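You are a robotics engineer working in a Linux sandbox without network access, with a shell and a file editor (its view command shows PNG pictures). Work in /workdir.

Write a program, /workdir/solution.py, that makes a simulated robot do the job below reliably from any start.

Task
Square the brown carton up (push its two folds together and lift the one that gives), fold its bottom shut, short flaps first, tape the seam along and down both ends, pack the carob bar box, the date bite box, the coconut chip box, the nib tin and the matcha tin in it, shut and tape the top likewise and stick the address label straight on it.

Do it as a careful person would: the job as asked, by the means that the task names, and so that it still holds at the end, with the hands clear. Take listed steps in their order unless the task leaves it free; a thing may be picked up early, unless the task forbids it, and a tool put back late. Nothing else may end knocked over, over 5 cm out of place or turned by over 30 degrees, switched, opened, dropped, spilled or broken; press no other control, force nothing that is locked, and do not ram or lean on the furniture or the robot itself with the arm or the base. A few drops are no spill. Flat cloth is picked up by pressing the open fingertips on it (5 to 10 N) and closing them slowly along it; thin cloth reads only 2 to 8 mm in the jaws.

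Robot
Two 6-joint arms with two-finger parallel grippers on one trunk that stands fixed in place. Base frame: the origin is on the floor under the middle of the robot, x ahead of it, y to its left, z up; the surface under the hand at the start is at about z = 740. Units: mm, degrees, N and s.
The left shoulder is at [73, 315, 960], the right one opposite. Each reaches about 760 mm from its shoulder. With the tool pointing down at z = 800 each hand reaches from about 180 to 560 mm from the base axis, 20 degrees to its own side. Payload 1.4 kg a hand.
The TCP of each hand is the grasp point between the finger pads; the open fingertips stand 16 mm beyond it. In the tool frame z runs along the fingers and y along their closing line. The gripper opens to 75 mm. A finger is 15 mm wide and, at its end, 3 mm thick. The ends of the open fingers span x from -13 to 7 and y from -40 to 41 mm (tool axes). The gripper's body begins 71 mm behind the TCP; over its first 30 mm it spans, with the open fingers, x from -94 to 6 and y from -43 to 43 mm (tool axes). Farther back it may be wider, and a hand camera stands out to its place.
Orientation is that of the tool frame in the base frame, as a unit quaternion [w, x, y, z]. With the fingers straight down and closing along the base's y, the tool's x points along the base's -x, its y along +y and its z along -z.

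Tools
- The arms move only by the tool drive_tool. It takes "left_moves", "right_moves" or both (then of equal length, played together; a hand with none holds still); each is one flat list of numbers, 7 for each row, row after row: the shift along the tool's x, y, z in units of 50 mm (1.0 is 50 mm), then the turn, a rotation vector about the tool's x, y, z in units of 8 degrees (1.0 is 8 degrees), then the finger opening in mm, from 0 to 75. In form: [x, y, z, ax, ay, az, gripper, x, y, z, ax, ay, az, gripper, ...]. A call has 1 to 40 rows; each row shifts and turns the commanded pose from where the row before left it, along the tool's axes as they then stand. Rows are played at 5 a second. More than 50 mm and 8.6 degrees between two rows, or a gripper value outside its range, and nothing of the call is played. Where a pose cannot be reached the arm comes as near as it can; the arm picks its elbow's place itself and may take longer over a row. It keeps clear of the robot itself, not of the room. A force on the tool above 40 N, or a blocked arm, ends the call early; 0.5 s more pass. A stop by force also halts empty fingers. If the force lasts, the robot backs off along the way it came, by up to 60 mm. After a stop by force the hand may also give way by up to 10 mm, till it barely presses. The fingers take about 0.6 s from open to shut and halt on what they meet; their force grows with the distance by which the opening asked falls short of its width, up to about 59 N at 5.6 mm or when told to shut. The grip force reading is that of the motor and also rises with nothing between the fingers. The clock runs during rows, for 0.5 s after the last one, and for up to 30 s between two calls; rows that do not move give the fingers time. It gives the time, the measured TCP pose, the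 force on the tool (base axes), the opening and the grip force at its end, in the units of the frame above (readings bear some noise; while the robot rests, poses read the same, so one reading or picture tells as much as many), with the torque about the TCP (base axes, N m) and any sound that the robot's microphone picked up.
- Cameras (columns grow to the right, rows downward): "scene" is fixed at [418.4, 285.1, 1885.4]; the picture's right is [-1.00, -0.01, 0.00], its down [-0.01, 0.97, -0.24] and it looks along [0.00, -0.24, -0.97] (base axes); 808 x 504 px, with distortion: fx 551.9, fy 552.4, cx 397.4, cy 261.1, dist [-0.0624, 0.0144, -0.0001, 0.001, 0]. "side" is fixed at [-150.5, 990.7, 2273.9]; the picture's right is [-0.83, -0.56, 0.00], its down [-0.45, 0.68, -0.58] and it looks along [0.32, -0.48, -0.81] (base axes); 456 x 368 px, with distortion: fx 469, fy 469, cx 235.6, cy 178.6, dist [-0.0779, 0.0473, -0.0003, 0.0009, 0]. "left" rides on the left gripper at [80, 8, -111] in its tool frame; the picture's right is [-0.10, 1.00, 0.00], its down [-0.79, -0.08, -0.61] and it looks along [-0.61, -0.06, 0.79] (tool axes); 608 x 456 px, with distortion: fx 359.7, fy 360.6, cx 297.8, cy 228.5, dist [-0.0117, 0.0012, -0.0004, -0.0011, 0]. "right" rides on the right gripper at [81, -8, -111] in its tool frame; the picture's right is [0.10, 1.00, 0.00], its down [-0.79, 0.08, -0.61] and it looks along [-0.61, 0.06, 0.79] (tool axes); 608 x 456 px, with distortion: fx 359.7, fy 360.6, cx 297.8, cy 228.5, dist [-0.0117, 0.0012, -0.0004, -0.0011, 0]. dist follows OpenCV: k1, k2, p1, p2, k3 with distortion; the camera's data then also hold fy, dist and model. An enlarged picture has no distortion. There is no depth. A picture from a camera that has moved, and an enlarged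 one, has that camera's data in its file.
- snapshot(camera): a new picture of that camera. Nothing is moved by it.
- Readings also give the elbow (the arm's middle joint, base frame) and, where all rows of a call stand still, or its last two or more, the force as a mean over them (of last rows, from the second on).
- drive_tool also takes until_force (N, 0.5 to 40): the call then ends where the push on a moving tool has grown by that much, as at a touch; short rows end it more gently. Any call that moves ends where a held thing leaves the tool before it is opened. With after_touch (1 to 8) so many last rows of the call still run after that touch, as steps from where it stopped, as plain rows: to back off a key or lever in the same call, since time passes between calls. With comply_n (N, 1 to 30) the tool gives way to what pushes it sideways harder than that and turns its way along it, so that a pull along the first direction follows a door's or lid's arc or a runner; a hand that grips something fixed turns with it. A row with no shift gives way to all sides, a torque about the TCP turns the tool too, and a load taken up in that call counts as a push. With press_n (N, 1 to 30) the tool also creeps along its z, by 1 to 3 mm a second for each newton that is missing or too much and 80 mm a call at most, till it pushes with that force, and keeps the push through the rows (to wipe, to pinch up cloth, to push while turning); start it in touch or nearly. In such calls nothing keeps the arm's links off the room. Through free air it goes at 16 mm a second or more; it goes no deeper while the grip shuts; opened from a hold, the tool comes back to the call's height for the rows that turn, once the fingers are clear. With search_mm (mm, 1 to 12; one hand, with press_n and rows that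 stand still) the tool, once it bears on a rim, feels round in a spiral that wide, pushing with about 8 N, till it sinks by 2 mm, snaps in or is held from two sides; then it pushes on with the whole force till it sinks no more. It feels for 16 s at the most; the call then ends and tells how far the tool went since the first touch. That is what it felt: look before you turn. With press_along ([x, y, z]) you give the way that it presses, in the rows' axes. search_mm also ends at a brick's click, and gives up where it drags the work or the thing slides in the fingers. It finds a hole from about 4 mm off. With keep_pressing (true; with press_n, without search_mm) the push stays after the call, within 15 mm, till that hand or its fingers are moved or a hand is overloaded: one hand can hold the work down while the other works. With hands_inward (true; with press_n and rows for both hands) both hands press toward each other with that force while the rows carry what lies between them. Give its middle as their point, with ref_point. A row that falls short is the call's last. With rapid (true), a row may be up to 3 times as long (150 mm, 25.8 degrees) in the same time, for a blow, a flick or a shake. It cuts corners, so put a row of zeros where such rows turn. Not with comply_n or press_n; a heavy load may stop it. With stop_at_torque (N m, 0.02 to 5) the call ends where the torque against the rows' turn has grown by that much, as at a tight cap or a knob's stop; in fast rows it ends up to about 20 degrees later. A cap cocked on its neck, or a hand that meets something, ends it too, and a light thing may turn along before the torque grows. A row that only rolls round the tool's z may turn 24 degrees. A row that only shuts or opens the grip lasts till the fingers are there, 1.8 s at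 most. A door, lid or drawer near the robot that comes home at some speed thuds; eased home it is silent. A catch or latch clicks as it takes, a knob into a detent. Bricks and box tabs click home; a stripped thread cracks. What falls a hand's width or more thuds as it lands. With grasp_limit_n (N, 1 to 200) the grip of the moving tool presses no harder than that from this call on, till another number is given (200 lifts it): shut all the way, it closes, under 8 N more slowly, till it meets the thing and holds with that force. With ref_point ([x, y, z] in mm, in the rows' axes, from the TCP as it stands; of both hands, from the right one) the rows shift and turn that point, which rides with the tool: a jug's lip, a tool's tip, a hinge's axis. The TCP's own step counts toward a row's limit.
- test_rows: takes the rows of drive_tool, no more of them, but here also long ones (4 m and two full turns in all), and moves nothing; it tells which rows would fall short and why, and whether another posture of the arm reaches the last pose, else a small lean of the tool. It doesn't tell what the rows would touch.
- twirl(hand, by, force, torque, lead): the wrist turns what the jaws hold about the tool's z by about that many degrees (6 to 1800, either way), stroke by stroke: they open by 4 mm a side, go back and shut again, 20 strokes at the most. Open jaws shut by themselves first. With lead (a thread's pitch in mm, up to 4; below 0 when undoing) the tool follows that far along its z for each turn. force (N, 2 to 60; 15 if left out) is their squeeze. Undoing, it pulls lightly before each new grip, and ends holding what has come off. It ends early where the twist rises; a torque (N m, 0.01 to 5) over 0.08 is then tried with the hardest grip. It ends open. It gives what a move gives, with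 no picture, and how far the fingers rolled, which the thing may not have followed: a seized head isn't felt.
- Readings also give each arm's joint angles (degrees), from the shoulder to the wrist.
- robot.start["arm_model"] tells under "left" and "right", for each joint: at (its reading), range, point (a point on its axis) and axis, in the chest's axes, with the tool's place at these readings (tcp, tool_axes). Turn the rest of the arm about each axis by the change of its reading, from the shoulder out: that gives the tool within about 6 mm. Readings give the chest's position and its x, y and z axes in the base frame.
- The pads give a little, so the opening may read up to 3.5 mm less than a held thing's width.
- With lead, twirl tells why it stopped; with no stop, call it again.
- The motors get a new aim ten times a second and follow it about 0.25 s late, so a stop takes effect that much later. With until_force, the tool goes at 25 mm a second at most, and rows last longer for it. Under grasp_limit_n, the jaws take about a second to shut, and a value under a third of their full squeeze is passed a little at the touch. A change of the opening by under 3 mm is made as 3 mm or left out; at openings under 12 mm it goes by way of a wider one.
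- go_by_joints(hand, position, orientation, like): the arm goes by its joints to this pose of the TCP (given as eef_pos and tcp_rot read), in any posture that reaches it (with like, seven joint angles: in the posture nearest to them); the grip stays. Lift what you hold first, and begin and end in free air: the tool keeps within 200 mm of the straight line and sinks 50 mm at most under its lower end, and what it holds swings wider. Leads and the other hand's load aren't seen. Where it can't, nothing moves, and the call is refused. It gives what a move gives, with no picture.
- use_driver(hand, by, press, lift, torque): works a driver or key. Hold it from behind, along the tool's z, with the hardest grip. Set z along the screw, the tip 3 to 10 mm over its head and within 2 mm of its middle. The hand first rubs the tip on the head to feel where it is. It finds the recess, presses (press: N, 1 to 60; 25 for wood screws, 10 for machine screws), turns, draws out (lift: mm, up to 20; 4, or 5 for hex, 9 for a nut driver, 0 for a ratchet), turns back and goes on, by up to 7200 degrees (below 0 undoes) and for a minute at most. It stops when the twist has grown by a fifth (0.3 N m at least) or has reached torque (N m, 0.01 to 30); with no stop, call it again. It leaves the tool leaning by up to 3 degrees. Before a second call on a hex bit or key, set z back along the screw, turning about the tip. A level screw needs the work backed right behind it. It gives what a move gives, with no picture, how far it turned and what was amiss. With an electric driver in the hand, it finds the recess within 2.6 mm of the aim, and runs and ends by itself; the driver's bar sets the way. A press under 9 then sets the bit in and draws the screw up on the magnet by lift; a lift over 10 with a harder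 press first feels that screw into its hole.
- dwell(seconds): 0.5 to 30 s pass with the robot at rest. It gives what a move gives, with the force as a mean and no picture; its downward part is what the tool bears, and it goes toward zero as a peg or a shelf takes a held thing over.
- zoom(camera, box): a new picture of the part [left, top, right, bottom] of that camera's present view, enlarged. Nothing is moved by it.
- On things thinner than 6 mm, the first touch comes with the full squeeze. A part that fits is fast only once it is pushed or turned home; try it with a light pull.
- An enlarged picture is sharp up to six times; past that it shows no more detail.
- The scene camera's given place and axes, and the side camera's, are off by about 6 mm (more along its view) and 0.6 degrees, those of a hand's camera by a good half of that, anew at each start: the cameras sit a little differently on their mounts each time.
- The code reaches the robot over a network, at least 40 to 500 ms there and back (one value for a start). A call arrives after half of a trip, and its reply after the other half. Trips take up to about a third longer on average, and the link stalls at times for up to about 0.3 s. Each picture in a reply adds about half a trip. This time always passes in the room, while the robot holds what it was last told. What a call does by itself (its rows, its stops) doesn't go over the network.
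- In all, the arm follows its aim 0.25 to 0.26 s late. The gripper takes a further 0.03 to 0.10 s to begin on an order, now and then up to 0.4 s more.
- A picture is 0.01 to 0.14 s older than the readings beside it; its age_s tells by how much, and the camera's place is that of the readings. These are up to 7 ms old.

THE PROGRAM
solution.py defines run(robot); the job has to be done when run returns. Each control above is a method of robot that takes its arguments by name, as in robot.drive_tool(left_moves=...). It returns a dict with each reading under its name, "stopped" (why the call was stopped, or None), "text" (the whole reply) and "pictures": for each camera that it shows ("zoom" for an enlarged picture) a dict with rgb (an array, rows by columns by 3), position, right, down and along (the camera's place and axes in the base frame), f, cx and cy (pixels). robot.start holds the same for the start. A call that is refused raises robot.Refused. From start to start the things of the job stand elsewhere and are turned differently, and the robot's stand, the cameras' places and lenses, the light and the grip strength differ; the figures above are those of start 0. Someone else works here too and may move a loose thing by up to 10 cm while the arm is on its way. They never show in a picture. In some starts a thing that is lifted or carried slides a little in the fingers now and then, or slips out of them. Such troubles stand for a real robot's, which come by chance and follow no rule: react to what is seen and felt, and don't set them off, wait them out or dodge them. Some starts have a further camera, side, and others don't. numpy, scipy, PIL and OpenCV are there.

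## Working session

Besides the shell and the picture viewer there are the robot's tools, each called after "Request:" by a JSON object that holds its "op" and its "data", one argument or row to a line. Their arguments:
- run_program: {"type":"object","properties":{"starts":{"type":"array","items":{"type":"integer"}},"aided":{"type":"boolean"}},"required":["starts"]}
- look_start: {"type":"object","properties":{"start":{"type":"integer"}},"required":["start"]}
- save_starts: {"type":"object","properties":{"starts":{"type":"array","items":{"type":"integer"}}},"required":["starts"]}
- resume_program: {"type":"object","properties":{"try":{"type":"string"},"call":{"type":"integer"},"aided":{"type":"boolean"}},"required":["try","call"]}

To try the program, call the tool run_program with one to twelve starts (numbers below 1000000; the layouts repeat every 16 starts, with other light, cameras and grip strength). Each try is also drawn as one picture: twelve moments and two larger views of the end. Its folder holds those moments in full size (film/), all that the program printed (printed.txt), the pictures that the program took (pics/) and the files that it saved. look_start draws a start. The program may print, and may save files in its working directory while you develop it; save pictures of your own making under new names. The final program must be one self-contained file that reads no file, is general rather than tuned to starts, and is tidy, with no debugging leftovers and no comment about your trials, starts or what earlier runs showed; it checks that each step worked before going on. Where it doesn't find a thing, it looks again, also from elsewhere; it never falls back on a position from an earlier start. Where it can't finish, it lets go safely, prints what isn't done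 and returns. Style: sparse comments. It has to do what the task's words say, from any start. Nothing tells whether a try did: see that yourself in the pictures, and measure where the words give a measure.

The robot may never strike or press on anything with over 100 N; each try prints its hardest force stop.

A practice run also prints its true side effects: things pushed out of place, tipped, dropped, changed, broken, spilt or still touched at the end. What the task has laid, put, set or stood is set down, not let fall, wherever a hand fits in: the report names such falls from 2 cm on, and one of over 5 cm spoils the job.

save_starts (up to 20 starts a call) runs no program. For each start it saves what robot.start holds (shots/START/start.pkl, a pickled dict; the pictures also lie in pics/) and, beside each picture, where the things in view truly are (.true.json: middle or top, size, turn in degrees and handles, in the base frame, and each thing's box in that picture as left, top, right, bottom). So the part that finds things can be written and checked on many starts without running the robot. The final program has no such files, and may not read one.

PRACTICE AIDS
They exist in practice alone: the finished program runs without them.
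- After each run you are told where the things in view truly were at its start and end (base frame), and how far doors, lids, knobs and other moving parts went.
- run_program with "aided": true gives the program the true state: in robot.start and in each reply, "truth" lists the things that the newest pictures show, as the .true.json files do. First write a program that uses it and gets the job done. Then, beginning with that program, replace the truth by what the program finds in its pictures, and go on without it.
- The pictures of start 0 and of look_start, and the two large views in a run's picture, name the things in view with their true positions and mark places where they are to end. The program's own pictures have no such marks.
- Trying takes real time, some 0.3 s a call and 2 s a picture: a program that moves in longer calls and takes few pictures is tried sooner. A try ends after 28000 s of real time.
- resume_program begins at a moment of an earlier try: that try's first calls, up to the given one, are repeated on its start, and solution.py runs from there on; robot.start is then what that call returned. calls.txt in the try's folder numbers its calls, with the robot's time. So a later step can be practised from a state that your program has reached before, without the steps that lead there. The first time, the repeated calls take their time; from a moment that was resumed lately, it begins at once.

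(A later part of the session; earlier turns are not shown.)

View /workdir/runs/175_start144/film.png

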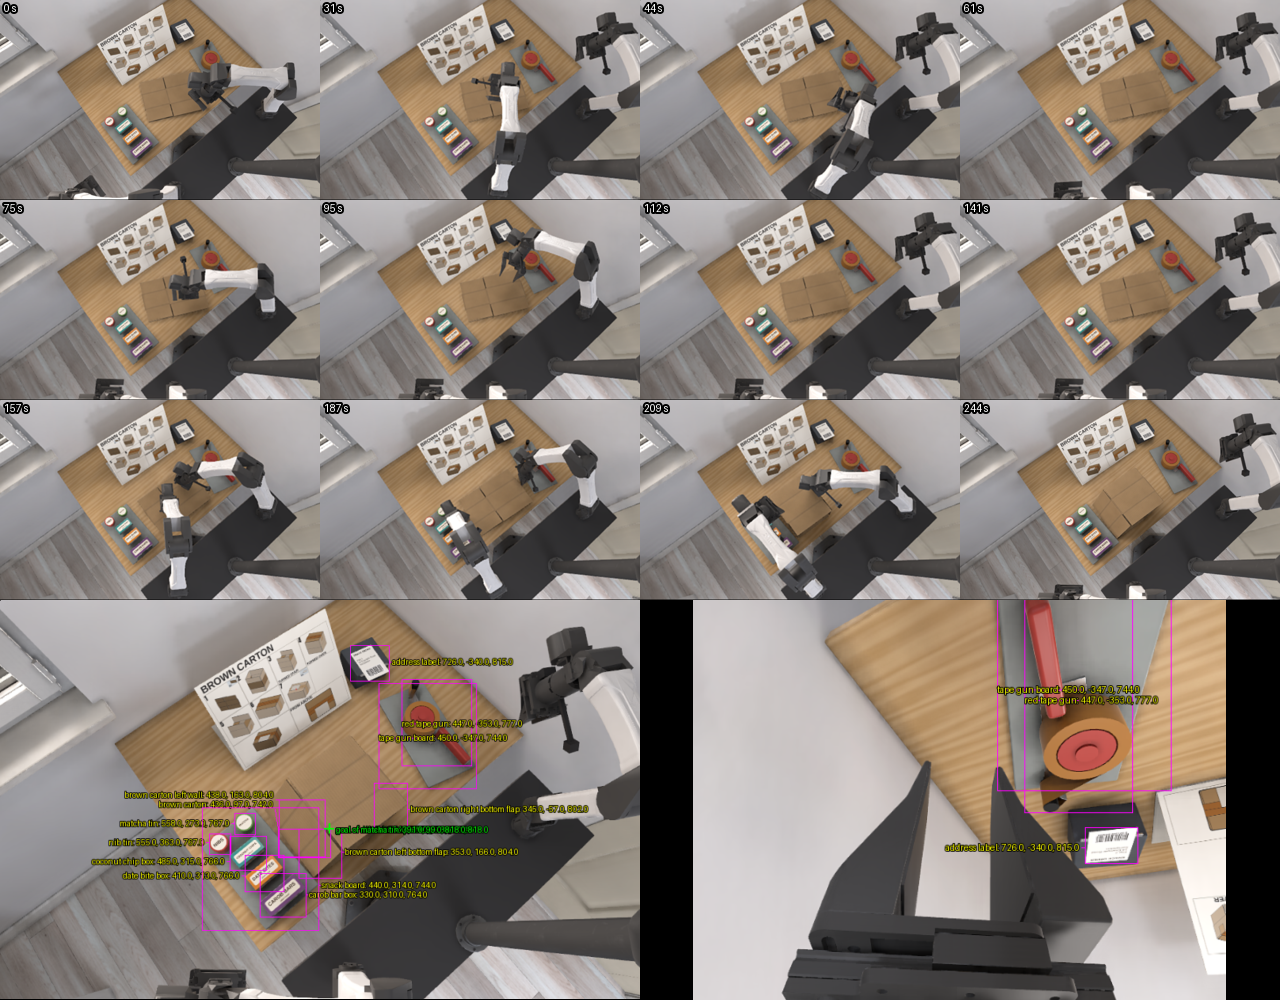

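View /workdir/runs/175_start145/film.png

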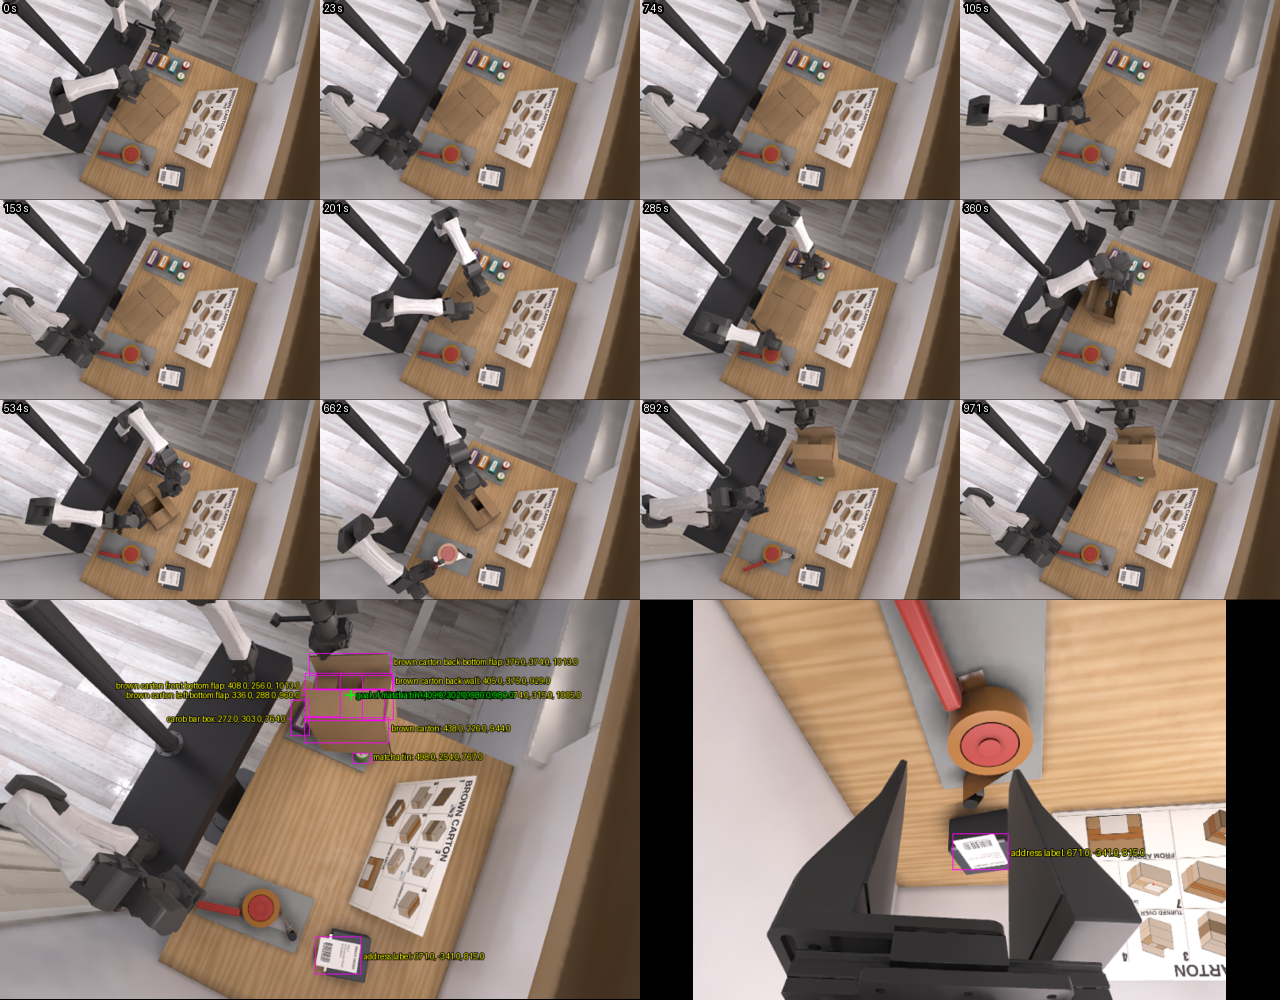

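```bash
cd /workdir; cat src/d_steps.py
```

```text
FOLD_AT = Place(388, -8, 13)  # both hands reach the short flaps here
TAPE_AT = Place(445, -20, 60)  # here the gun passes the holding arm
ASIDE = Place(325, -100, 13), Place(428, -90, 53)  # the same, where the goods had to make way
ROLLER, ROLL = V(141.5, -50.5, 0), V(37, 8.5, 0)  # in the gun's frame
GUN_Z, GUN_OPENING = 37, 50
TURN_GRIP, TAPE_GRIP = V(-52, -17.5, 0), V(-38, -17.5, 0)
TAPE_HAND = ry(-10) @ DOWN @ rz(180)
# Ways to push the folds together: the lifting finger's lean and height, and the force
SQUEEZES = ((-12, 5, 28), (-12, 4, 33), (10, 0, 30), (-12, 3, 30), (-12, 6, 35),
            (10, 1, 27), (-12, 3, 29), (-12, 7, 33), (10, 1, 35), (-12, 5, 38))
CLAMP_HAND = {"left": rz(210) @ ry(-60) @ DOWN @ rz(-45), "right": rz(15) @ ry(-55) @ DOWN @ rz(100)}
# Where each good goes in the carton (across, along, underside), and the hand's pitch as it takes and leaves it
STOW = {"carob bar box": (33, -30, 8, 14, 14), "date bite box": (-33, -30, 8, 14, 14),
        "coconut chip box": (-31, -28, 44, 14, 14), "nib tin": (31, -57, 40, 20, 24), "matcha tin": (31, 1, 40, 16, 5)}
LABEL_HAND, LABEL_X = ry(-63) @ DOWN @ rz(-90), -29
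PAD = 7  # from a fingertip's middle to what it touches
FLAP_END = 90, 60  # place and pitch of a pinch that keeps the hand clear of the other flaps
FOLDED = 33  # a flap that has been folded springs back no farther
HOLD = 21  # N with which the left hand keeps the carton down


def along_seam(pitch, lean=0):
    """Fingers closing across the seam, pointing away from its near end and, by lean, to the near side."""
    return rz(-90) @ rx(-lean) @ ry(-pitch) @ DOWN


def on_flap(half, angle, r, off):
    """Outward and upward place of a point that stands off a flap's outer face."""
    a = rad(angle)
    return half - r * np.sin(a) + off * np.cos(a), r * np.cos(a) + off * np.sin(a)


def drawn_in(hand, p, R, opening=None):
    """The waypoint, moved toward the shoulder till it is within reach."""
    way = (shoulder(hand) - p) * V(1, 1, 0)
    return next(((p + k * way, R, opening) for k in np.linspace(0, 0.4, 21) if ik(hand, p + k * way, R)[1] > 3), (p, R, opening))


def poking(hand, tip, lean=0, roll=0):
    """Waypoint of shut fingertips at a point, leaning the more the farther out it is."""
    far = tip - shoulder(hand)
    R = rz(heading(far)) @ rx(lean) @ ry(-np.interp(np.hypot(*far[:2]), [400, 540], [12, 26])) @ DOWN @ rz(roll)
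    return tip - 16 * R[:, 2], R, 0


def off_platform(p, R):
    """How far the gripper's body stays from the robot's platform."""
    points = p + block(np.linspace(-94, 6, 6), (-43, 43), (-71, -100)) @ R.T
    return np.linalg.norm(points - np.clip(points, PLATFORM[0], PLATFORM[-1]), axis=1).min()


def shoves(pattern):
    """Pushes on a board's edges at which a fingertip does not slip, as complex numbers in the board's frame."""
    length, width, _ = np.abs(pattern.solids[0][0])
    side, lever, slant, by = (grid((2, 1), (0.8, 0.2), (48, 12), (45, 15)) + V(0, 0, 0, 60)).T
    normal = 1j ** side
    arm = normal * np.where(side % 2, 1j * lever * length - width, 1j * lever * width - length)
    way = normal * by * np.exp(1j * rad(slant))
    spin = (arm.conj() * way).imag / (95 ** 2 + abs(arm) ** 2)
    shift = way - 1j * spin * arm
    return np.array([arm, normal, way, shift, np.exp(1j * spin)])[:, (abs(np.angle(shift / normal)) < rad(28)) & (side > -2)]


def next_shove(pattern, board, goal, room, carton, penalty):
    """The first of the two pushes that best take a board to its goal, or None if it gains too little.

    Pushes that start at the carton cost the penalty. Those along an arm are shunned, as the finger digs in or jumps.
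    The board's middle has to stay well on the table.
    """
    arm, normal, way, shift, spin = shoves(pattern)
    here, there, box = ((complex(*place.origin[:2]), np.exp(1j * rad(place.yaw))) for place in (board, goal, carton))

    def miss(at, turn):
        return abs(at - there[0]) + 1.5 * deg(abs(np.angle(turn / there[1])))

    def pushes(at, turn):
        start, end = at + turn * (arm - 20 * normal), at + turn * (arm + way)
        off = (start - box[0]) / box[1]
        toll = 10 + penalty * ((abs(off.real) < 150) & (abs(off.imag) < 195)) + 500 * (np.minimum(start.real, end.real) < 252)
        middle, tolls = at + turn * shift, []
        toll = toll + 1000 * (room.inside(np.stack([middle.real, middle.imag], -1)) < min(33, room.inside(board.origin)))
        for hand in SIDE:
            a, b = (point - complex(*shoulder(hand)[:2]) for point in (start, end))
            lengthwise = abs(np.cos(np.angle(turn * way / (a + b))))
            tolls.append(toll + 500 * (np.maximum(abs(a), abs(b)) > 565) + 150 * np.maximum(0, lengthwise - 0.4))
        return np.array(tolls), middle, turn * spin

    tolls, at, turn = pushes(*here)
    later, *ends = pushes(at[:, None], turn[:, None])
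    cost = tolls + 0.2 * miss(at, turn) + 0.8 * np.minimum(miss(at, turn), (later.min(0) + miss(*ends)).min(1))
    hand, i = np.unravel_index(cost.argmin(), cost.shape)
    if cost.min() < miss(*here) - 5:
        end = board.moved(shift[i].real, shift[i].imag, deg(np.angle(spin[i])))
        spot, *directions = (board.axes @ V(z[i].real, z[i].imag, 0) for z in (arm, normal, way))
        return end, list(SIDE)[hand], board.origin + spot, *directions


class Job:
    def __init__(self, robot):
        self.arms = Arms(robot)
        self.eyes = Eyes(self.arms)
        self.top, self.flaps = TALL, np.zeros(4)
        self.gun = self.board_home = self.tray_home = None
        self.gun_held, self.goods = False, {}

    def calibrate(self):
        for _ in range(3):
            learnt = all(self.eyes.calibrate(h, self.box) for h in SIDE)
            self.box, before = self.eyes.flat(self.box), self.box
            if learnt and self.box.near(before, 3, 1):
                self.room = Room(self.eyes.look("scene"), self.box)
                return
        raise Trouble("the hands' cameras did not see the carton well")

    def see_goods(self, near):
        """Also gives the place of the board under them."""
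        for i, name in enumerate(GOODS):
            rough = self.eyes.good(name, near, 220 if i else 300)
            near = self.goods[name] = self.eyes.good(name, rough, 20)
        carob, _, coconut, *_ = (good.origin for good in self.goods.values())
        return Place(*carob[:2], heading(coconut - carob)).moved(x=110)

    def look_round(self):
        self.eyes.clear_the_view()
        self.arms.park()
        self.box = self.eyes.first_flat()
        self.tray = self.see_goods(Place(400, 200, 90))

    def survey(self):
        self.look_round()
        right_side, places = self.tray.moved(y=-670), (FOLD_AT, TAPE_AT)
        if self.tray.near(TAPE_AT, 130, 360):
            self.clear_the_middle()
            self.draw_out()
            places = ASIDE
        self.take_stock(right_side, places)

    def take_stock(self, right_side, places):
        eyes = self.eyes
        self.calibrate()
        walls = rim((-80, 80), (-114, 114))
        self.fold_at = self.room.nearest(places[0], walls)
        self.tape_at = self.room.nearest(places[1], np.vstack([walls, rim((-25, 25), (-195, 0))]))
        self.gun = self.gun_home = eyes.gun(eyes.gun(right_side.moved(x=-20), 330))
        right_side = Place(*self.gun.origin[:2], right_side.yaw)
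        self.wall = self.room.right_edge(right_side)
        self.label = eyes.label(eyes.label(right_side.moved(x=180), 330))
        self.note("places", self.wall, self.fold_at, self.tape_at, self.arms.rest["left"][0], self.arms.rest["right"][0])

    def clear_the_middle(self):
        """Pushes the goods' board from where the hands have to work to the table's near left corner."""
        self.calibrate()
        home = self.tray_home = self.see_goods(self.tray)
        x, y = (max(by for by in range(0, 145, 3) if not by or self.room.inside(home.at(*by * way)) > spare)
                for way, spare in ((V(-1, 0, 0), 38), (V(0, 1, 0), 48)))
        self.note("corner", x, y)
        self.tray = self.move_board(TRAY, home, home.moved(-x, y, 32), self.see_goods)

    def draw_out(self):
        """Draws the flat carton out from under the robot's platform."""
        for _ in range(7):
            self.box = self.eyes.flat(self.box, 60)
            middle = self.box.moved(y=-75)
            if middle.origin[0] > 300:
                return
            way = unit(ASIDE[0].at(0, -90, 0) - middle.origin)
            end = Place(*(middle.origin + 65 * way)[:2], middle.yaw)
            self.attempt(self.slide, middle, end, {"right": 110 * way}, 10)
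            self.box = middle.towards(end, 0.7).moved(y=75)
        raise Trouble("the flat carton would not come out")

    def withdraw(self):
        """Lets go of the carton and takes the hands out of the way."""
        arms = self.arms
        arms.untrim()
        for h in SIDE:
            p, R = arms.pose(h)
            if np.linalg.norm(p - arms.rest[h][0]) > 60:
                with suppress(Trouble):
                    opening = np.clip(arms.grip[h] or arms.width(h) + 20, 30, 75)
                    arms.go(h, (p, R, opening), push=FREE[h], speed=99, spin=20, hold=3)
                    back = p - 55 * R[:, 2] + 15 * UP
                    arms.go(h, (back, R, None), (V(*back[:2], max(back[2], TABLE + self.top + 95)), R, None), speed=15, hold=0)
        arms.park()

    def attempt(self, action, *arguments):
        """Tells whether the action ran to its end; if it did not, the hands are taken away."""
        try:
            action(*arguments)
            return True
        except Trouble as trouble:
            self.note("FAILED", action.__name__, str(trouble)[:90])
            self.withdraw()
            return False

    def see_box(self, guess=None, flaps=None):
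        """The flaps are taken to stand as expected, or else as they last did."""
        likely = [self.flaps] if flaps is None else [V(*flaps), self.flaps]
        self.box, _, self.flaps = self.eyes.box(guess or self.box, self.top, likely)

    def slide(self, start, end, spots, force):
        """Slides the flat carton's middle from start to end under fingertips that stand off it by spots."""
        arms = self.arms

        def tips(k, up):
            middle, turn = start.towards(end, k).at(0, 0, 9 + up), rz((k - 0.5) * (end.yaw - start.yaw))
            return {h: poking(h, middle + turn @ spot) for h, spot in spots.items()}

        arms.move(**both(tips(0, 110)), by_joints=True, hold=0)
        arms.move(**both(tips(0, 25)), hold=0)
        arms.move(**both(tips(0, 3)), speed=6, hold=0)
        arms.move(push={h: -force * UP for h in spots})
        way = {h: tips(1, 0)[h][0] - tips(0, 0)[h][0] for h in spots}
        push = {h: 2.8 * w / max(np.linalg.norm(w), 10) - 0.9 * force * UP for h, w in way.items()}
        arms.move(**both(*[tips(k, 3) for k in np.linspace(0, 1, 7)[1:]]), speed=7, push=push, hold=3)
        for _ in range(2):
            for h in spots:
                arms.trim(h, [UP], 0.8)
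            arms.move(push=push)
        self.note("slide lag", *[arms.aim[h][0] - arms.pose(h)[0] for h in spots])
        arms.untrim()
        arms.move(push=FREE)
        arms.move(**both(tips(1, 25), tips(1, 110)), speed=20, hold=0)
        arms.park()

    def shove(self, hand, spot, normal, way, level):
        """Pushes on a board's edge with the back of a finger, as hard as it takes. The finger slides on the table, if that is there."""
        arms, start, away = self.arms, spot - 20 * normal, heading(spot - shoulder(hand))
        slant, ahead, length = heading(normal) - away, unit(way), np.linalg.norm(way)

        def tip(point, z):
            lean = np.interp(point[0], [255, 305], [0, 22]) * np.sin(rad(slant))  # upright beside the platform
            return poking(hand, point + z * UP, lean, wrap(90 - slant - away / 3, 180) + away / 3)

        arms.go(hand, tip(start, 110), by_joints=True, hold=0)
        arms.go(hand, tip(start, 20), speed=15)
        arms.settle(hand)
        arms.go(hand, tip(start, -12), speed=4)
        floor = arms.tip(hand)[2] - TABLE
        on_table = floor > -6
        z, done, force = (0, 0, 3) if on_table else (level, -7, 1)
        arms.go(hand, tip(start, z), tip(spot + 1.6 * done * normal, z), speed=4)
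        arms.settle(hand, times=0 if on_table else 2)
        while done < length - 4 and force < 8 + 7 * on_table and (rise := arms.tip(hand)[2] - TABLE - max(floor, z)) < 9:
            goal, down = min(done + 13, length + 3), 0.3 * force * on_table + np.clip(0.6 * (rise - 1), 0, 4)
            arms.go(hand, tip(spot - 4 * normal + goal * ahead, z), speed=5, hold=1, ramp=2, push=force * ahead - down * UP)
            done = (arms.tip(hand) - spot + 4 * normal) @ ahead
            force = max(1, force + 0.15 * (goal - done - 3))
            self.note("shove", goal, done, force * 10, arms.aim[hand][0] - arms.pose(hand)[0], arms.tip(hand), floor)
            arms.trim(hand, [ahead, UP] if on_table else [ahead], 0.3)
        back = (arms.tip(hand) - 15 * normal) * V(1, 1, 0) + TABLE * UP
        arms.untrim(hand)
        arms.go(hand, tip(back, 12), tip(back, 110), speed=10, hold=0, push=FREE[hand])
        arms.park(hand)
        if not on_table and force >= 8:
            raise Trouble("the finger caught on the table's edge")

    def move_board(self, pattern, board, goal, see=None):
        """Gives the place that the board has got to. A finger that caught goes higher next time, one that missed lower."""
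        carton, level = (self.box, 500) if self.top == SHORT else (self.box.moved(y=-75), 25), 4
        for i in range(18):
            there = board.near(goal, min(16 + 5 * i, 35), min(9 + 2 * i, 15 + i / 2))
            plan = not there and next_shove(pattern, board, goal, self.room, *carton)
            if not plan:
                break
            self.note("plan", board, goal, *plan)
            caught = not self.attempt(self.shove, *plan[1:], level)
            before, board = board, board.towards(plan[0], 0.6)
            board = see(board) if see else self.eyes.board(pattern, board)
            level += 3 if caught else -2 * board.near(before, 10, 4)
        if not board.near(goal, 43, 24):
            raise Trouble("a board would not move")
        return board

    def move_gun_board(self, goal):
        self.board = self.move_board(GUN_BOARD, self.board, goal)
        self.gun = self.eyes.gun(self.board.moved(yaw=10))

    def make_room(self):
        if self.board_home:
            raise Trouble("there is no room to square the carton")
        self.board = self.board_home = self.eyes.board(GUN_BOARD, self.gun.moved(yaw=-10))
        self.move_gun_board(self.board.moved(y=-70))
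        self.box = self.eyes.flat(self.box)
        self.room = Room(self.eyes.look("scene"), self.box)

    def board_back(self):
        if self.board_home:
            self.board = self.eyes.board(GUN_BOARD, self.board)
            self.move_gun_board(self.board_home)
< truncated lines 293-730 >
....5, 0), gain=0, speed=3)
            if y > wall + 10 and z > -5:
                break
        else:
            raise Trouble("the roller did not get over the near edge")
        y, top = roll((max(y, wall + 22), z + 2, 10), force=(1, 0), gain=0, speed=3, hold=0)
        y, top = roll((y + 8, 7, 10), force=(2, -7), contact=2, speed=3)
        for along, tilt in ((wall + 62, 6), (wall + 96, 0)):
            y, top = roll((along, top, tilt), force=(1, -7), contact=2, speed=6, spin=3)
        self.hold_aside()
        for along, tilt in ((-5, -10), (20, -22), (45, -35), (75, -50), (wall + 226, -57)):
            y, top = roll((along, top, tilt), force=(0, -7), contact=2, speed=6, spin=3)
        for along in wall + np.arange(233, 280, 6):
            y, z = roll((along, top - 2, -57), force=(0, -4), gain=0, speed=3)
            if z < top - 9:
                break
        else:
            raise Trouble("the roller did not get over the far edge")
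        y, z = roll((y - 2, top - 28, -57), force=(-3, -1), contact=1, speed=3)
        for depth in (34, 54, 74):
            y, z = roll((y + 3, top - depth, -57), force=(-7.5, 0), contact=1, speed=4)
        del arms.sounds[:]
        for tilt in (-50, -43, -36, -29, -22):
            roll((y + 4, top - 74, tilt), force=(-5, 0), gain=0, spin=3, hold=1)
            if "snap" in arms.sounds:
                break
        else:
            raise Trouble("the tape did not tear off")
        roll((y + 30, top - 66, tilt), (y + 30, top - 40, -25), gain=0, speed=12, hold=0)

    def holds_gun(self):
        return self.arms.grip["right"] == 0 and 17 < self.arms.width("right") < 27

    def leave_seam(self):
        """Takes the left hand off the carton and the gun, from wherever it is, back to its place."""
        arms, box = self.arms, self.box
        arms.untrim()
        if np.linalg.norm(arms.tip("left") - box.at(0, 0, self.top)) < 150:
            arms.shift("left", box.axes @ V(15, 0, 25), speed=6, hold=0, push=FREE["left"])
            arms.shift("left", box.axes @ V(40, 20, 30), hold=0)
        if not self.holds_gun():
            raise Trouble("the tape gun slipped out")
        y, z = self.roller_at()
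        if z < 50 and abs(y) < 180:
            away = np.sign(y) * max(abs(y), 150) if z < 10 else y
            arms.shift("right", box.axes @ V(0, away - y, max(0, min(10, z))), speed=8, hold=0, push=4 * UP)
            arms.shift("right", (70 - z) * UP, speed=12, hold=0)
        if y > -100:
            arms.go("right", self.with_gun(0, 85, -10), hold=0)
        arms.go("right", self.at_gun(self.gun, TAPE_GRIP, TAPE_HAND, 150), by_joints=True, hold=0, push=4 * UP)
        arms.park("left")
        self.lay_gun(self.gun, TAPE_GRIP, TAPE_HAND)

    def tape_seam(self):
        try:
            self.hold_shut()
            self.run_tape()
            return True
        except Trouble as trouble:
            self.note("FAILED", "run_tape", str(trouble)[:90])
            return False
        finally:
            self.attempt(self.leave_seam)

    def tape(self):
        for _ in range(3):
            self.place(self.tape_at, 25, 8)
            self.take_gun()
            if self.tape_seam():
                self.box, taped = self.eyes.shut(self.box, self.top)
                if taped:
                    return
            self.see_box()
        raise Trouble("the tape did not hold")

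    def clamped(self, place, y, z, gap=-2):
        return {h: place.tip(s * (78.5 + gap), y, z, CLAMP_HAND[h], 0) for h, s in SIDE.items()}

    def clamp(self, y, z, force):
        """Holds the carton between the fingertips of both hands, on its long walls."""
        arms, box = self.arms, self.box
        arms.move(**both(self.clamped(box, y, z + 130, 50)), by_joints=True, hold=0)
        arms.move(**both(self.clamped(box, y, z + 15, 30)), speed=20, hold=0)
        arms.move(**both(self.clamped(box, y, z, 14)), speed=8)
        arms.settle(*SIDE, times=2)
        arms.move(**both(self.clamped(box, y, z)), speed=4, hold=0)
        arms.move(push={h: -s * force * box.axes[:, 0] for h, s in SIDE.items()}, ramp=4, hold=4)

    def unclamp(self, place, y, z):
        arms = self.arms
        arms.move(**both(self.clamped(place, y, z, 3)), push=FREE, ramp=4, hold=3)
        arms.untrim()
        arms.move(**both(self.clamped(place, y, z + 5, 28), self.clamped(place, y, z + 130, 50)), speed=15, hold=0)
        arms.park()

    def swing_round(self):
        """Lifts the carton off centre, so that it swings round, and sets it down on its taped end."""
        arms, box = self.arms, self.box
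        self.clamp(45, 88, 13)
        for y, z in ((55, 120), (80, 160), (110, 185), (130, 204), (125, 186), (90, 180), (45, 162), (10, 133), (-12, 98)):
            arms.move(**both(self.clamped(box, y, z)), speed=8, hold=1)
            for h in SIDE:
                arms.trim(h, [box.axes[:, 0]], 0.4)
        self.unclamp(box, -12, 98)

    def turn_over(self):
        for _ in range(3):
            done, self.top = self.attempt(self.swing_round), SHORT
            with suppress(Trouble):
                if done:
                    return self.see_box(self.box.moved(y=28), [0] * 4)
            self.top = TALL
            self.box, taped = self.eyes.shut(self.box, TALL)
            if not taped:
                break
        raise Trouble("the carton would not turn over")

    def above(self, name, z, opening=None):
        """The hand's waypoint over a good. It leans away from the robot's stand and, high up, stays within reach."""
        good = self.goods[name]
        lean = np.clip((280 - good.origin[0]) / 4.5, 0, 15) * np.cos(rad(good.yaw))
        p, R, _ = good.tip(lean * max(z - 45, 0) / 60, 0, z, along_seam(STOW[name][3], lean) if z < 200 else along_seam(14))
        return drawn_in("left", p, R, opening) if z > 100 else (p, R, opening)

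    def pick(self, name, widths):
        arms, width = self.arms, GOODS[name][0][0]
        arms.go("left", self.above(name, 130, min(75, width + 20)), by_joints=True, hold=0)
        for _ in range(4):
            arms.go("left", self.above(name, 70), speed=15)
            arms.settle("left")
            before = self.goods[name]
            good = self.eyes.below("left", lambda view, guess, r: see_good(view, name, guess, r), before, 0.3)
            self.goods[name] = good
            if good.near(before, 7, 6):
                break
        arms.go("left", self.above(name, 21), speed=9)
        arms.settle("left")
        self.shut_on("left", name, *widths, 11)
        arms.untrim("left")
        arms.go("left", self.above(name, 70), speed=8, hold=0)
        arms.go("left", self.above(name, 215), speed=20, hold=0)

    def stow(self, name):
        arms, box = self.arms, self.box
        x, y, z, _, pitch = STOW[name]
        lean = -13 * np.sign(x)

        def inside(k, up, opening=None):
            return box.tip(k * x, y + (1 - k) * (-26 - y) * 0.5, up, along_seam(pitch, k * lean), opening)

        arms.go("left", box.tip(0, -26, 215, along_seam(14)), by_joints=True, speed=20, spin=4)
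        arms.settle("left")
        arms.go("left", inside(0.4, 135), inside(0.8, 105), speed=10, spin=4, hold=0)
        arms.go("left", inside(1, z + 48), speed=8, spin=4)
        arms.settle("left")
        arms.go("left", inside(1, z + 12), speed=6)
        self.note("stow", box.local(arms.tip("left")), arms.width("left"))
        if arms.width("left") < 26 or box.local(arms.tip("left"))[2] > z + 36:
            raise Trouble(f"the {name} did not go in")
        arms.fingers("left", arms.width("left") + 11)
        arms.untrim("left")
        arms.go("left", inside(1, z + 55), inside(0.7, 115), inside(0.3, 150), box.tip(0, -26, 205, along_seam(14)),
                speed=12, hold=0)

    def put_back(self, name):
        arms = self.arms
        arms.untrim("left")
        arms.go("left", drawn_in("left", V(*arms.pose("left")[0][:2], TABLE + 230), arms.aim["left"][1]), speed=12, hold=0)
        arms.go("left", self.above(name, 215), self.above(name, 70), speed=20, hold=0)
        arms.go("left", self.above(name, 21), speed=6)
        arms.fingers("left", 75)

    def carry(self, name, widths):
        try:
            self.pick(name, widths)
            self.stow(name)
            self.arms.park("left")
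        except Trouble:
            if "left" in self.arms.holding and widths[0] < self.arms.width("left") < widths[1]:
                self.put_back(name)
            raise

    def lies_inside(self, name):
        """Looks for a good where it was and, as it may have slipped out, on the way to the carton."""
        try:
            self.goods[name] = self.eyes.good(name, self.goods[name])
        except Trouble:
            self.goods[name] = self.eyes.good(name, self.goods[name].towards(self.box, 0.7), 220)
        return np.all(np.abs(self.box.local(self.goods[name].origin)[:2]) < (75, 110))

    def pack(self):
        for name, ((width, _, height), _) in GOODS.items():
            for least in (width, width, height, height, height):  # it may have tipped on its side
                self.place(self.fold_at, 22, 7)
                if self.lies_inside(name) or self.attempt(self.carry, name, (least - 5, width + 6)):
                    break
                self.see_box()
            else:
                raise Trouble(f"the {name} could not be packed")
        self.see_box()

    def peel_label(self):
        """Pinches the end that overhangs the feeder and peels the label off."""
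        arms, label = self.arms, self.label
        A = ry(np.interp(np.linalg.norm((label.origin - shoulder("right"))[:2]), [370, 520], [15, 0])) @ LABEL_HAND
        while ik("right", *label.tip(-42, 0, 77, A)[:2])[0][5] < -105:
            A = A @ rz(2)
        arms.go("right", label.tip(-105, 0, 170, A, 36), by_joints=True, hold=0)
        arms.go("right", label.tip(-85, 0, 92, A), speed=15)
        arms.settle("right", times=2)
        self.eyes.below("right", see_label, label, 0.2, 30, 20)
        arms.go("right", label.tip(-42, 0, 77, A), speed=8)
        arms.settle("right", times=2)
        arms.grasp("right", hold=5)
        arms.go("right", label.tip(-42, 0, 140, A), speed=5, hold=0)
        arms.go("right", label.tip(-80, 0, 215, A), speed=10)
        arms.untrim("right")
        arms.go("right", self.with_label(44, 50), by_joints=True, speed=20)
        if not self.eyes.label_gone(label):
            raise Trouble("the label stayed on the feeder")

    def take_label(self):
        for _ in range(4):
            self.label = self.eyes.label(self.label)
            if self.attempt(self.peel_label):
                return
        raise Trouble("the label would not come off the feeder")

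    def with_label(self, angle, up):
        """Waypoint of the hand that holds the label by one end, at this angle above its other end on the carton."""
        return self.box.tip(LABEL_X, -57 + 98 * np.cos(rad(angle)), self.top + 98 * np.sin(rad(angle)) + up, rz(-90) @ LABEL_HAND)

    def lay_label(self):
        """Lets the hanging end touch first and draws the label down flat behind it."""
        arms, arc, place, A = self.arms, self.with_label, self.box.moved(x=LABEL_X), rz(-90) @ LABEL_HAND
        arms.go("right", arc(44, 28), speed=8)
        arms.settle("right", times=2)
        for angle in (44, 32, 20, 10, 4):
            arms.go("right", arc(angle, 4), speed=5)
            arms.trim("right", gain=0.5)
        arms.go("right", arc(4, 8)[:2] + (10,), hold=4)
        arms.go("right", place.tip(0, 62, self.top + 16, A), speed=3, hold=0)
        arms.untrim()
        arms.go("right", place.tip(0, 100, self.top + 25, A), place.tip(0, 100, self.top + 70, A), speed=8, hold=0)
        arms.park("right")

    def press_label(self):
        arms, place, A = self.arms, self.box.moved(x=LABEL_X), along_seam(32)
        arms.go("left", place.tip(0, 0, self.top + 70, A, 54), by_joints=True, hold=0)
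        arms.go("left", place.tip(0, 0, self.top + 25, A), speed=15)
        arms.settle("left")
        for opening in (54, 16):
            dabs = [place.tip(0, y, self.top + z, A, opening) for y in (0, -22, -44, 22, 44) for z in (20, -20, -20, 20)]
            arms.go("left", *dabs, speed=14)
        arms.go("left", place.tip(0, 44, self.top + 70, A), hold=0)
        arms.park("left")

    def stick_label(self):
        self.take_label()
        self.lay_label()
        if not any(self.attempt(self.press_label) for _ in range(3)):
            raise Trouble("the label could not be pressed on")
        self.box = self.eyes.shut(self.box, self.top)[0]
        label = self.eyes.label(self.box.moved(x=LABEL_X, yaw=90), 40, self.top)
        self.note("label", self.box.local(label.origin), wrap(label.yaw - self.box.yaw - 90, 180))
        if abs(wrap(label.yaw - self.box.yaw - 90, 180)) > 6:
            raise Trouble("the label is askew")

    def gun_back(self):
        for _ in range(4):
            self.see_gun()
            if self.gun.near(self.gun_home, 26, 12):
                return
            self.turn_gun(self.gun_home)
        raise Trouble("the tape gun would not go back")

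    def set_aside(self, goal):
        self.clamp(-15, 80, 9)
        self.arms.move(**both(self.clamped(goal, -15, 82)), speed=8)
        self.unclamp(goal, -15, 82)

    def tray_back(self):
        """Moves the carton off the place of the goods' board, and that board back."""
        if not self.tray_home:
            return
        for _ in range(4):
            x, y, _ = self.tray_home.local(self.box.origin)
            if y < -195:
                self.move_board(TRAY, self.tray, self.tray_home)
                return
            goal = Place(*self.tray_home.at(x + 25, -220, 0)[:2], self.box.yaw)
            self.attempt(self.set_aside, goal)
            self.box = self.eyes.shut(goal, self.top)[0]
        raise Trouble("the carton would not make way for the goods' board")

    def give_up(self):
        for step in (self.withdraw, self.board_back, self.gun_back)[:3 if self.gun else 1]:
            with suppress(Trouble):
                step()


def run(robot):
    job = Job(robot)
    steps = [("look the table over", job.survey), ("square the carton", job.square), ("stand it bottom up", job.stand),
             ("fold the bottom", job.fold_flaps), ("tape the bottom", job.tape), ("turn it over", job.turn_over),
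             ("pack it", job.pack), ("fold the top", job.fold_flaps), ("tape the top", job.tape),
             ("put the tape gun back", job.gun_back), ("stick the label on straight", job.stick_label),
             ("tidy up", job.tray_back)]
    for i, (_, step) in enumerate(steps):
        try:
            step()
        except (Trouble, ValueError, cv2.error) as trouble:
            print(f"Stopped, because {trouble}. Not done: {', '.join(name for name, _ in steps[i:])}.")
            return job.give_up()
    print("The carton is packed, taped and labelled.")
```

```bash
cd /workdir; sed -n 293,520p src/d_steps.py
```

```text
    def lay_out(self):
        """Slides the flat carton to where it can be squared. If it is cramped, the gun's board makes way."""
        for _ in range(12):
            middle = self.box.moved(y=-75)
            if self.room.slack(middle.numbers()) >= 0:
                return
            end = self.room.next_slide(middle)
            if end is None:
                self.make_room()
                continue
            self.note("slide", end.moved(y=75))
            self.attempt(self.slide, middle, end, {h: V(0, 95 * s, 0) for h, s in SIDE.items()}, 4)
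            self.box = self.eyes.flat(middle.towards(end, 0.7).moved(y=75), 60)
        raise Trouble("the flat carton would not slide into place")

    def raise_fold(self, lean, rise, force):
        """Pushes the folds together and swings the one that rises over, a little past square."""
        arms, flat = self.arms, self.box
        C = flat.axes

        def folds(gap, z):
            return {"left": flat.tip(0, 115 + gap, z[0], rx(-22) @ rz(25) @ ry(-10) @ DOWN, 0),
                    "right": flat.tip(0, -265 - gap, z[1], rx(-lean) @ rz(-25 * (lean < 0)) @ ry(-10) @ DOWN, 0)}

        def squeeze(left, down, right):
            return {"left": C @ V(0, -left, -down), "right": C @ V(0, right, 0)}

        def backstop(t):
            k = np.clip((t - 24) / 48, 0, 1)
            return flat.tip(0, 115, floor[0], rx(-22 - 13 * k) @ rz(25 - 25 * k) @ ry(-10) @ DOWN)

        def lifter(t):
            slant = np.interp(t, [39, 72, 102], [8, 20, 12])
            over = rx(-max(slant, t - 90)) @ UP * np.clip((t - 15) * 0.7, 0, 20)
            return flat.tip(*V(0, -113, floor[1]) + rx(-t) @ V(0, -150, 0) - over, rx(-slant) @ ry(-10 - t / 9) @ DOWN)

        def swing(start, end, force, hold=0):
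            ts = np.linspace(start, end, abs(end - start) // 3 + 1)[1:]
            diagonal = unit(V(0, 220 + 150 * np.cos(rad(end)), -150 * np.sin(rad(end))))
            arms.move(left=[backstop(t) for t in ts], right=[lifter(t) for t in ts], hold=hold,
                      push={"left": C @ V(0, -0.7 * force, -5), "right": force * C @ diagonal})

        arms.move(**both(folds(12, (150, 150))), by_joints=True, hold=0)
        arms.move(**both(folds(12, (22, 22))))
        arms.move(**both(folds(12, (-3, -3))), speed=4)
        floor = V(*[arms.tip(h)[2] - TABLE for h in SIDE])
        z = floor + V(0, rise)
        arms.move(**both(folds(12, z)), speed=3)
        arms.move(**both(folds(0, z)), speed=4, push=squeeze(4, 3, 3))
        arms.move(hold=3, push=squeeze(12, 6, 13))
        self.note("folds", floor, *[flat.local(arms.tip(h)) for h in SIDE])
        if np.linalg.norm(arms.tip("left") - arms.tip("right")) < 352:
            raise Trouble("a finger slipped over the fold")
        arms.move(**both(folds(0, z + V(0, 8))), speed=2, hold=3, ramp=6, push=squeeze(0.86 * force, 0.37 * force, force))
        self.note("squeezed", *[flat.local(arms.tip(h)) for h in SIDE], *[arms.now[h + "_wrist_force"] for h in SIDE])
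        arms.go("right", folds(-3, z + V(0, 32))["right"], speed=3, hold=0)
        swing(15, 24, 10)
        swing(24, 51, 4)
        swing(51, 72, 3, 2)
        self.note("lag", (arms.aim["right"][0] - arms.pose("right")[0]) @ C)
        lag = (arms.aim["right"][0] - arms.pose("right")[0]) @ C[:, 1]
        if lag > 32:
            swing(72, 15, 3)
        if not 0 < lag < 32:
            raise Trouble("the fold did not rise")
        swing(72, 114, 4)
        arms.shift("right", C @ V(0, 44, -32), speed=6)
        arms.dwell(12)
        self.note("over", *[flat.local(arms.tip(h)) for h in SIDE])
        p, stop = arms.aim["right"][0], backstop(114)[0]
        arms.go("right", (p + C @ V(0, -110, 50), None, None), (p + C @ V(0, -210, 60), None, None),
                speed=12, hold=0, push=FREE["right"])
        arms.move(push=FREE)
        arms.move(left=[(stop + C @ V(0, 20, 30), None, None), (stop + C @ V(0, 70, 170), None, None)],
                  right=[(p + C @ V(0, -220, 115), None, None)], hold=0)
        arms.park()

    def square(self):
        for way in SQUEEZES:
            self.lay_out()
            if self.attempt(self.raise_fold, *way):
                with suppress(Trouble):
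                    self.box, angle = self.eyes.tube(self.box)
                    if abs(angle - 90) < 18:
                        break
            self.box = self.eyes.flat(self.box, 60)
        else:
            raise Trouble("the carton would not open")
        self.board_back()

    def shut_on(self, hand, what, least, most, limit=200):
        self.arms.grasp(hand, limit, hold=3 if limit == 200 else 5)
        self.note(what, self.arms.width(hand))
        if not least < self.arms.width(hand) < most:
            raise Trouble(f"the {hand} hand missed the {what}")

    def swing_up(self, goal):
        """Lifts the lying carton by its upper bottom flap and stands it bottom up."""
        arms, tube = self.arms, self.box

        def hand(pitch):
            return ry(-pitch) @ DOWN @ rz(-90)

        def holding(x, z):
            return goal.tip(*V(x, 0, z) - 35 * hand(20)[:, 2], hand(20))

        A = hand(45)
        inward, across = A[:, 2], unit(V(1, 0, 1))
        edge = V(-125.5, 0, 155) + 40 * inward + 20 * across
        arms.go("right", tube.tip(*edge - 90 * inward + 40 * UP, A, 75), by_joints=True, hold=0)
        arms.go("right", tube.tip(*edge - 60 * inward, A), tube.tip(*edge, A), speed=15)
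        arms.go("right", tube.tip(*edge + 72 * across, A), speed=12, hold=0)
        self.shut_on("right", "flap", 1.2, 8)
        arms.go("right", holding(-65, 245), speed=14, spin=4)
        arms.go("right", *[holding(228 * np.sin(rad(a)) - 75, 228 * np.cos(rad(a))) for a in (10, 20, 30, 41)], speed=12)
        arms.fingers("right", 75)
        arms.shift("right", 10 * UP - 75 * arms.aim["right"][1][:, 2])
        arms.park()

    def stand(self):
        goal = self.fold_at.moved(x=5, y=-5, yaw=-2)
        for _ in range(4):
            done = self.attempt(self.swing_up, goal)
            if not done:
                with suppress(Trouble):
                    self.box = self.eyes.tube(self.box)[0]
                    continue
            with suppress(Trouble):
                return self.see_box(goal)
            self.box = self.eyes.tube(self.box)[0]
        raise Trouble("the carton would not stand up")

    def pinch(self, place, y, pitch, lean, r, opening=None):
        """The left hand's fingers astride the far long flap, r from its crease."""
        return place.tip(*V(76.7, y, self.top - 2) + ry(-lean) @ V(0, 0, r), along_seam(pitch, -lean), opening)

    def take_flap(self, y, pitch, lean, r):
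        arms = self.arms
        arms.go("left", self.pinch(self.box, y + 25, pitch, lean, 112, 62), by_joints=True, hold=0)
        arms.go("left", self.pinch(self.box, y, pitch, lean, r, 62 if lean < 30 else 36), speed=12)
        arms.settle("left")
        self.shut_on("left", "flap", 1.2, 8)

    def tow(self, goal, *hold):
        self.arms.go("left", *[self.pinch(self.box.towards(goal, k), *hold) for k in (0.25, 0.5, 0.75, 1)], speed=8, spin=3)
        self.arms.settle("left")
        self.box = goal

    def leave_flap(self, y, pitch, lean):
        self.arms.fingers("left", 40)
        self.arms.untrim("left")
        self.arms.go("left", self.pinch(self.box, y + 25, pitch, lean, 112), speed=12, hold=0)

    def drag(self, goal):
        hold = (40, 35, self.flaps[0], 45) if self.flaps[2] < 40 else (*FLAP_END, self.flaps[0], 45)
        self.take_flap(*hold)
        self.tow(goal, *hold)
        self.leave_flap(*hold[:3])
        self.arms.park("left")

    def place(self, goal, mm=15, degrees=5):
        """Moves the open carton by its far long flap."""
        for i in range(4):
            if self.box.near(goal, mm + 4 * i, degrees + i):
                return
            self.attempt(self.drag, goal)
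            self.see_box()
        if not self.box.near(goal, mm + 20, degrees + 6):
            raise Trouble("the carton would not move into place")

    def fold(self, fingers, half, hinge, end, start=0, brace=0):
        """Folds flaps inward under the given fingers, with a push that follows the angle and radius that they read.

        The other hand, if one folds alone, holds against it and presses down by brace. Gives the way back.
        """
        arms, box = self.arms, self.box
        out = {h: SIDE[h] * (V(0, 1, 0) if half > 100 else V(1, 0, 0)) for h in fingers}

        def radius(a):
            return np.interp(a, [30, 90], [58, 50])

        def tips(a, away=0, up=0):
            x, z = on_flap(half, a, radius(a), PAD)
            return {h: box.tip(*spot + out[h] * (x + away) + UP * (hinge + z + up), attitude, grip)
                    for h, (spot, attitude, grip) in fingers.items()}

        arms.move(**both(tips(start, 22, 50)), by_joints=True, hold=0)
        arms.move(**both(tips(start, 22)), speed=10)
        arms.settle(*fingers)
        arms.move(**both(tips(start)), speed=10)
        force, angle, stalled = {h: V(2, 0) for h in fingers}, dict.fromkeys(fingers, start), 0
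        while min(angle.values()) < end and stalled < 5:
            least = min(angle.values())
            goal = min(least + 14, end + 9)
            c, s = np.cos(rad(goal - 6)), np.sin(rad(goal - 6))
            push = {h: box.axes @ (f[0] * (-c * out[h] - s * UP) + f[1] * (c * UP - s * out[h])) for h, f in force.items()}
            push.update({h: -sum(push.values()) * V(0.7, 0.7, 0) - brace * UP for h in SIDE if h not in fingers})
            arms.move(**both(tips(goal)), speed=8, hold=1, ramp=2, push=push)
            for h in fingers:
                p = box.local(arms.tip(h)) - fingers[h][0]
                x, z = half - p @ out[h], p[2] - hinge
                r = np.hypot(x, z)
                angle[h] = deg(np.arctan2(x, z) + np.arcsin(min(1, PAD / r)))
                force[h] = np.clip(force[h] + V((goal - angle[h] - 3) * 0.22, (radius(angle[h]) - r) * 0.2), [1, -5], [20, 6])
            self.note("fold", goal, angle, force)
            stalled = stalled + 1 if min(angle.values()) < least + 1.5 else 0
        return both(tips(end - 20, 0, 4), tips(45, 10, 20), tips(20, 10, 55))

    def leave_folds(self, way_back):
        self.arms.untrim()
        self.arms.move(**way_back, speed=15, hold=0, push=FREE)
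        self.arms.park()

    def fold_short(self):
        """Two spread fingertips on each flap also keep the walls square."""
        fingers = {h: (V(0, 0, 0), rz(90 - 90 * s) @ along_seam(27), 52) for h, s in SIDE.items()}
        self.leave_folds(self.fold(fingers, 111.7, self.top - 5.7, 97))

    def trap_short(self):
        """Presses the short flaps flat and, as they would spring back, bends the far long flap over their edges."""
        arms, box = self.arms, self.box

        def bridge(z):
            return box.tip(-14, 59, self.top + z, ry(-12) @ rz(6) @ along_seam(-39), 0)

        arms.go("right", bridge(105), by_joints=True, hold=0)
        arms.go("right", bridge(62), speed=15)
```

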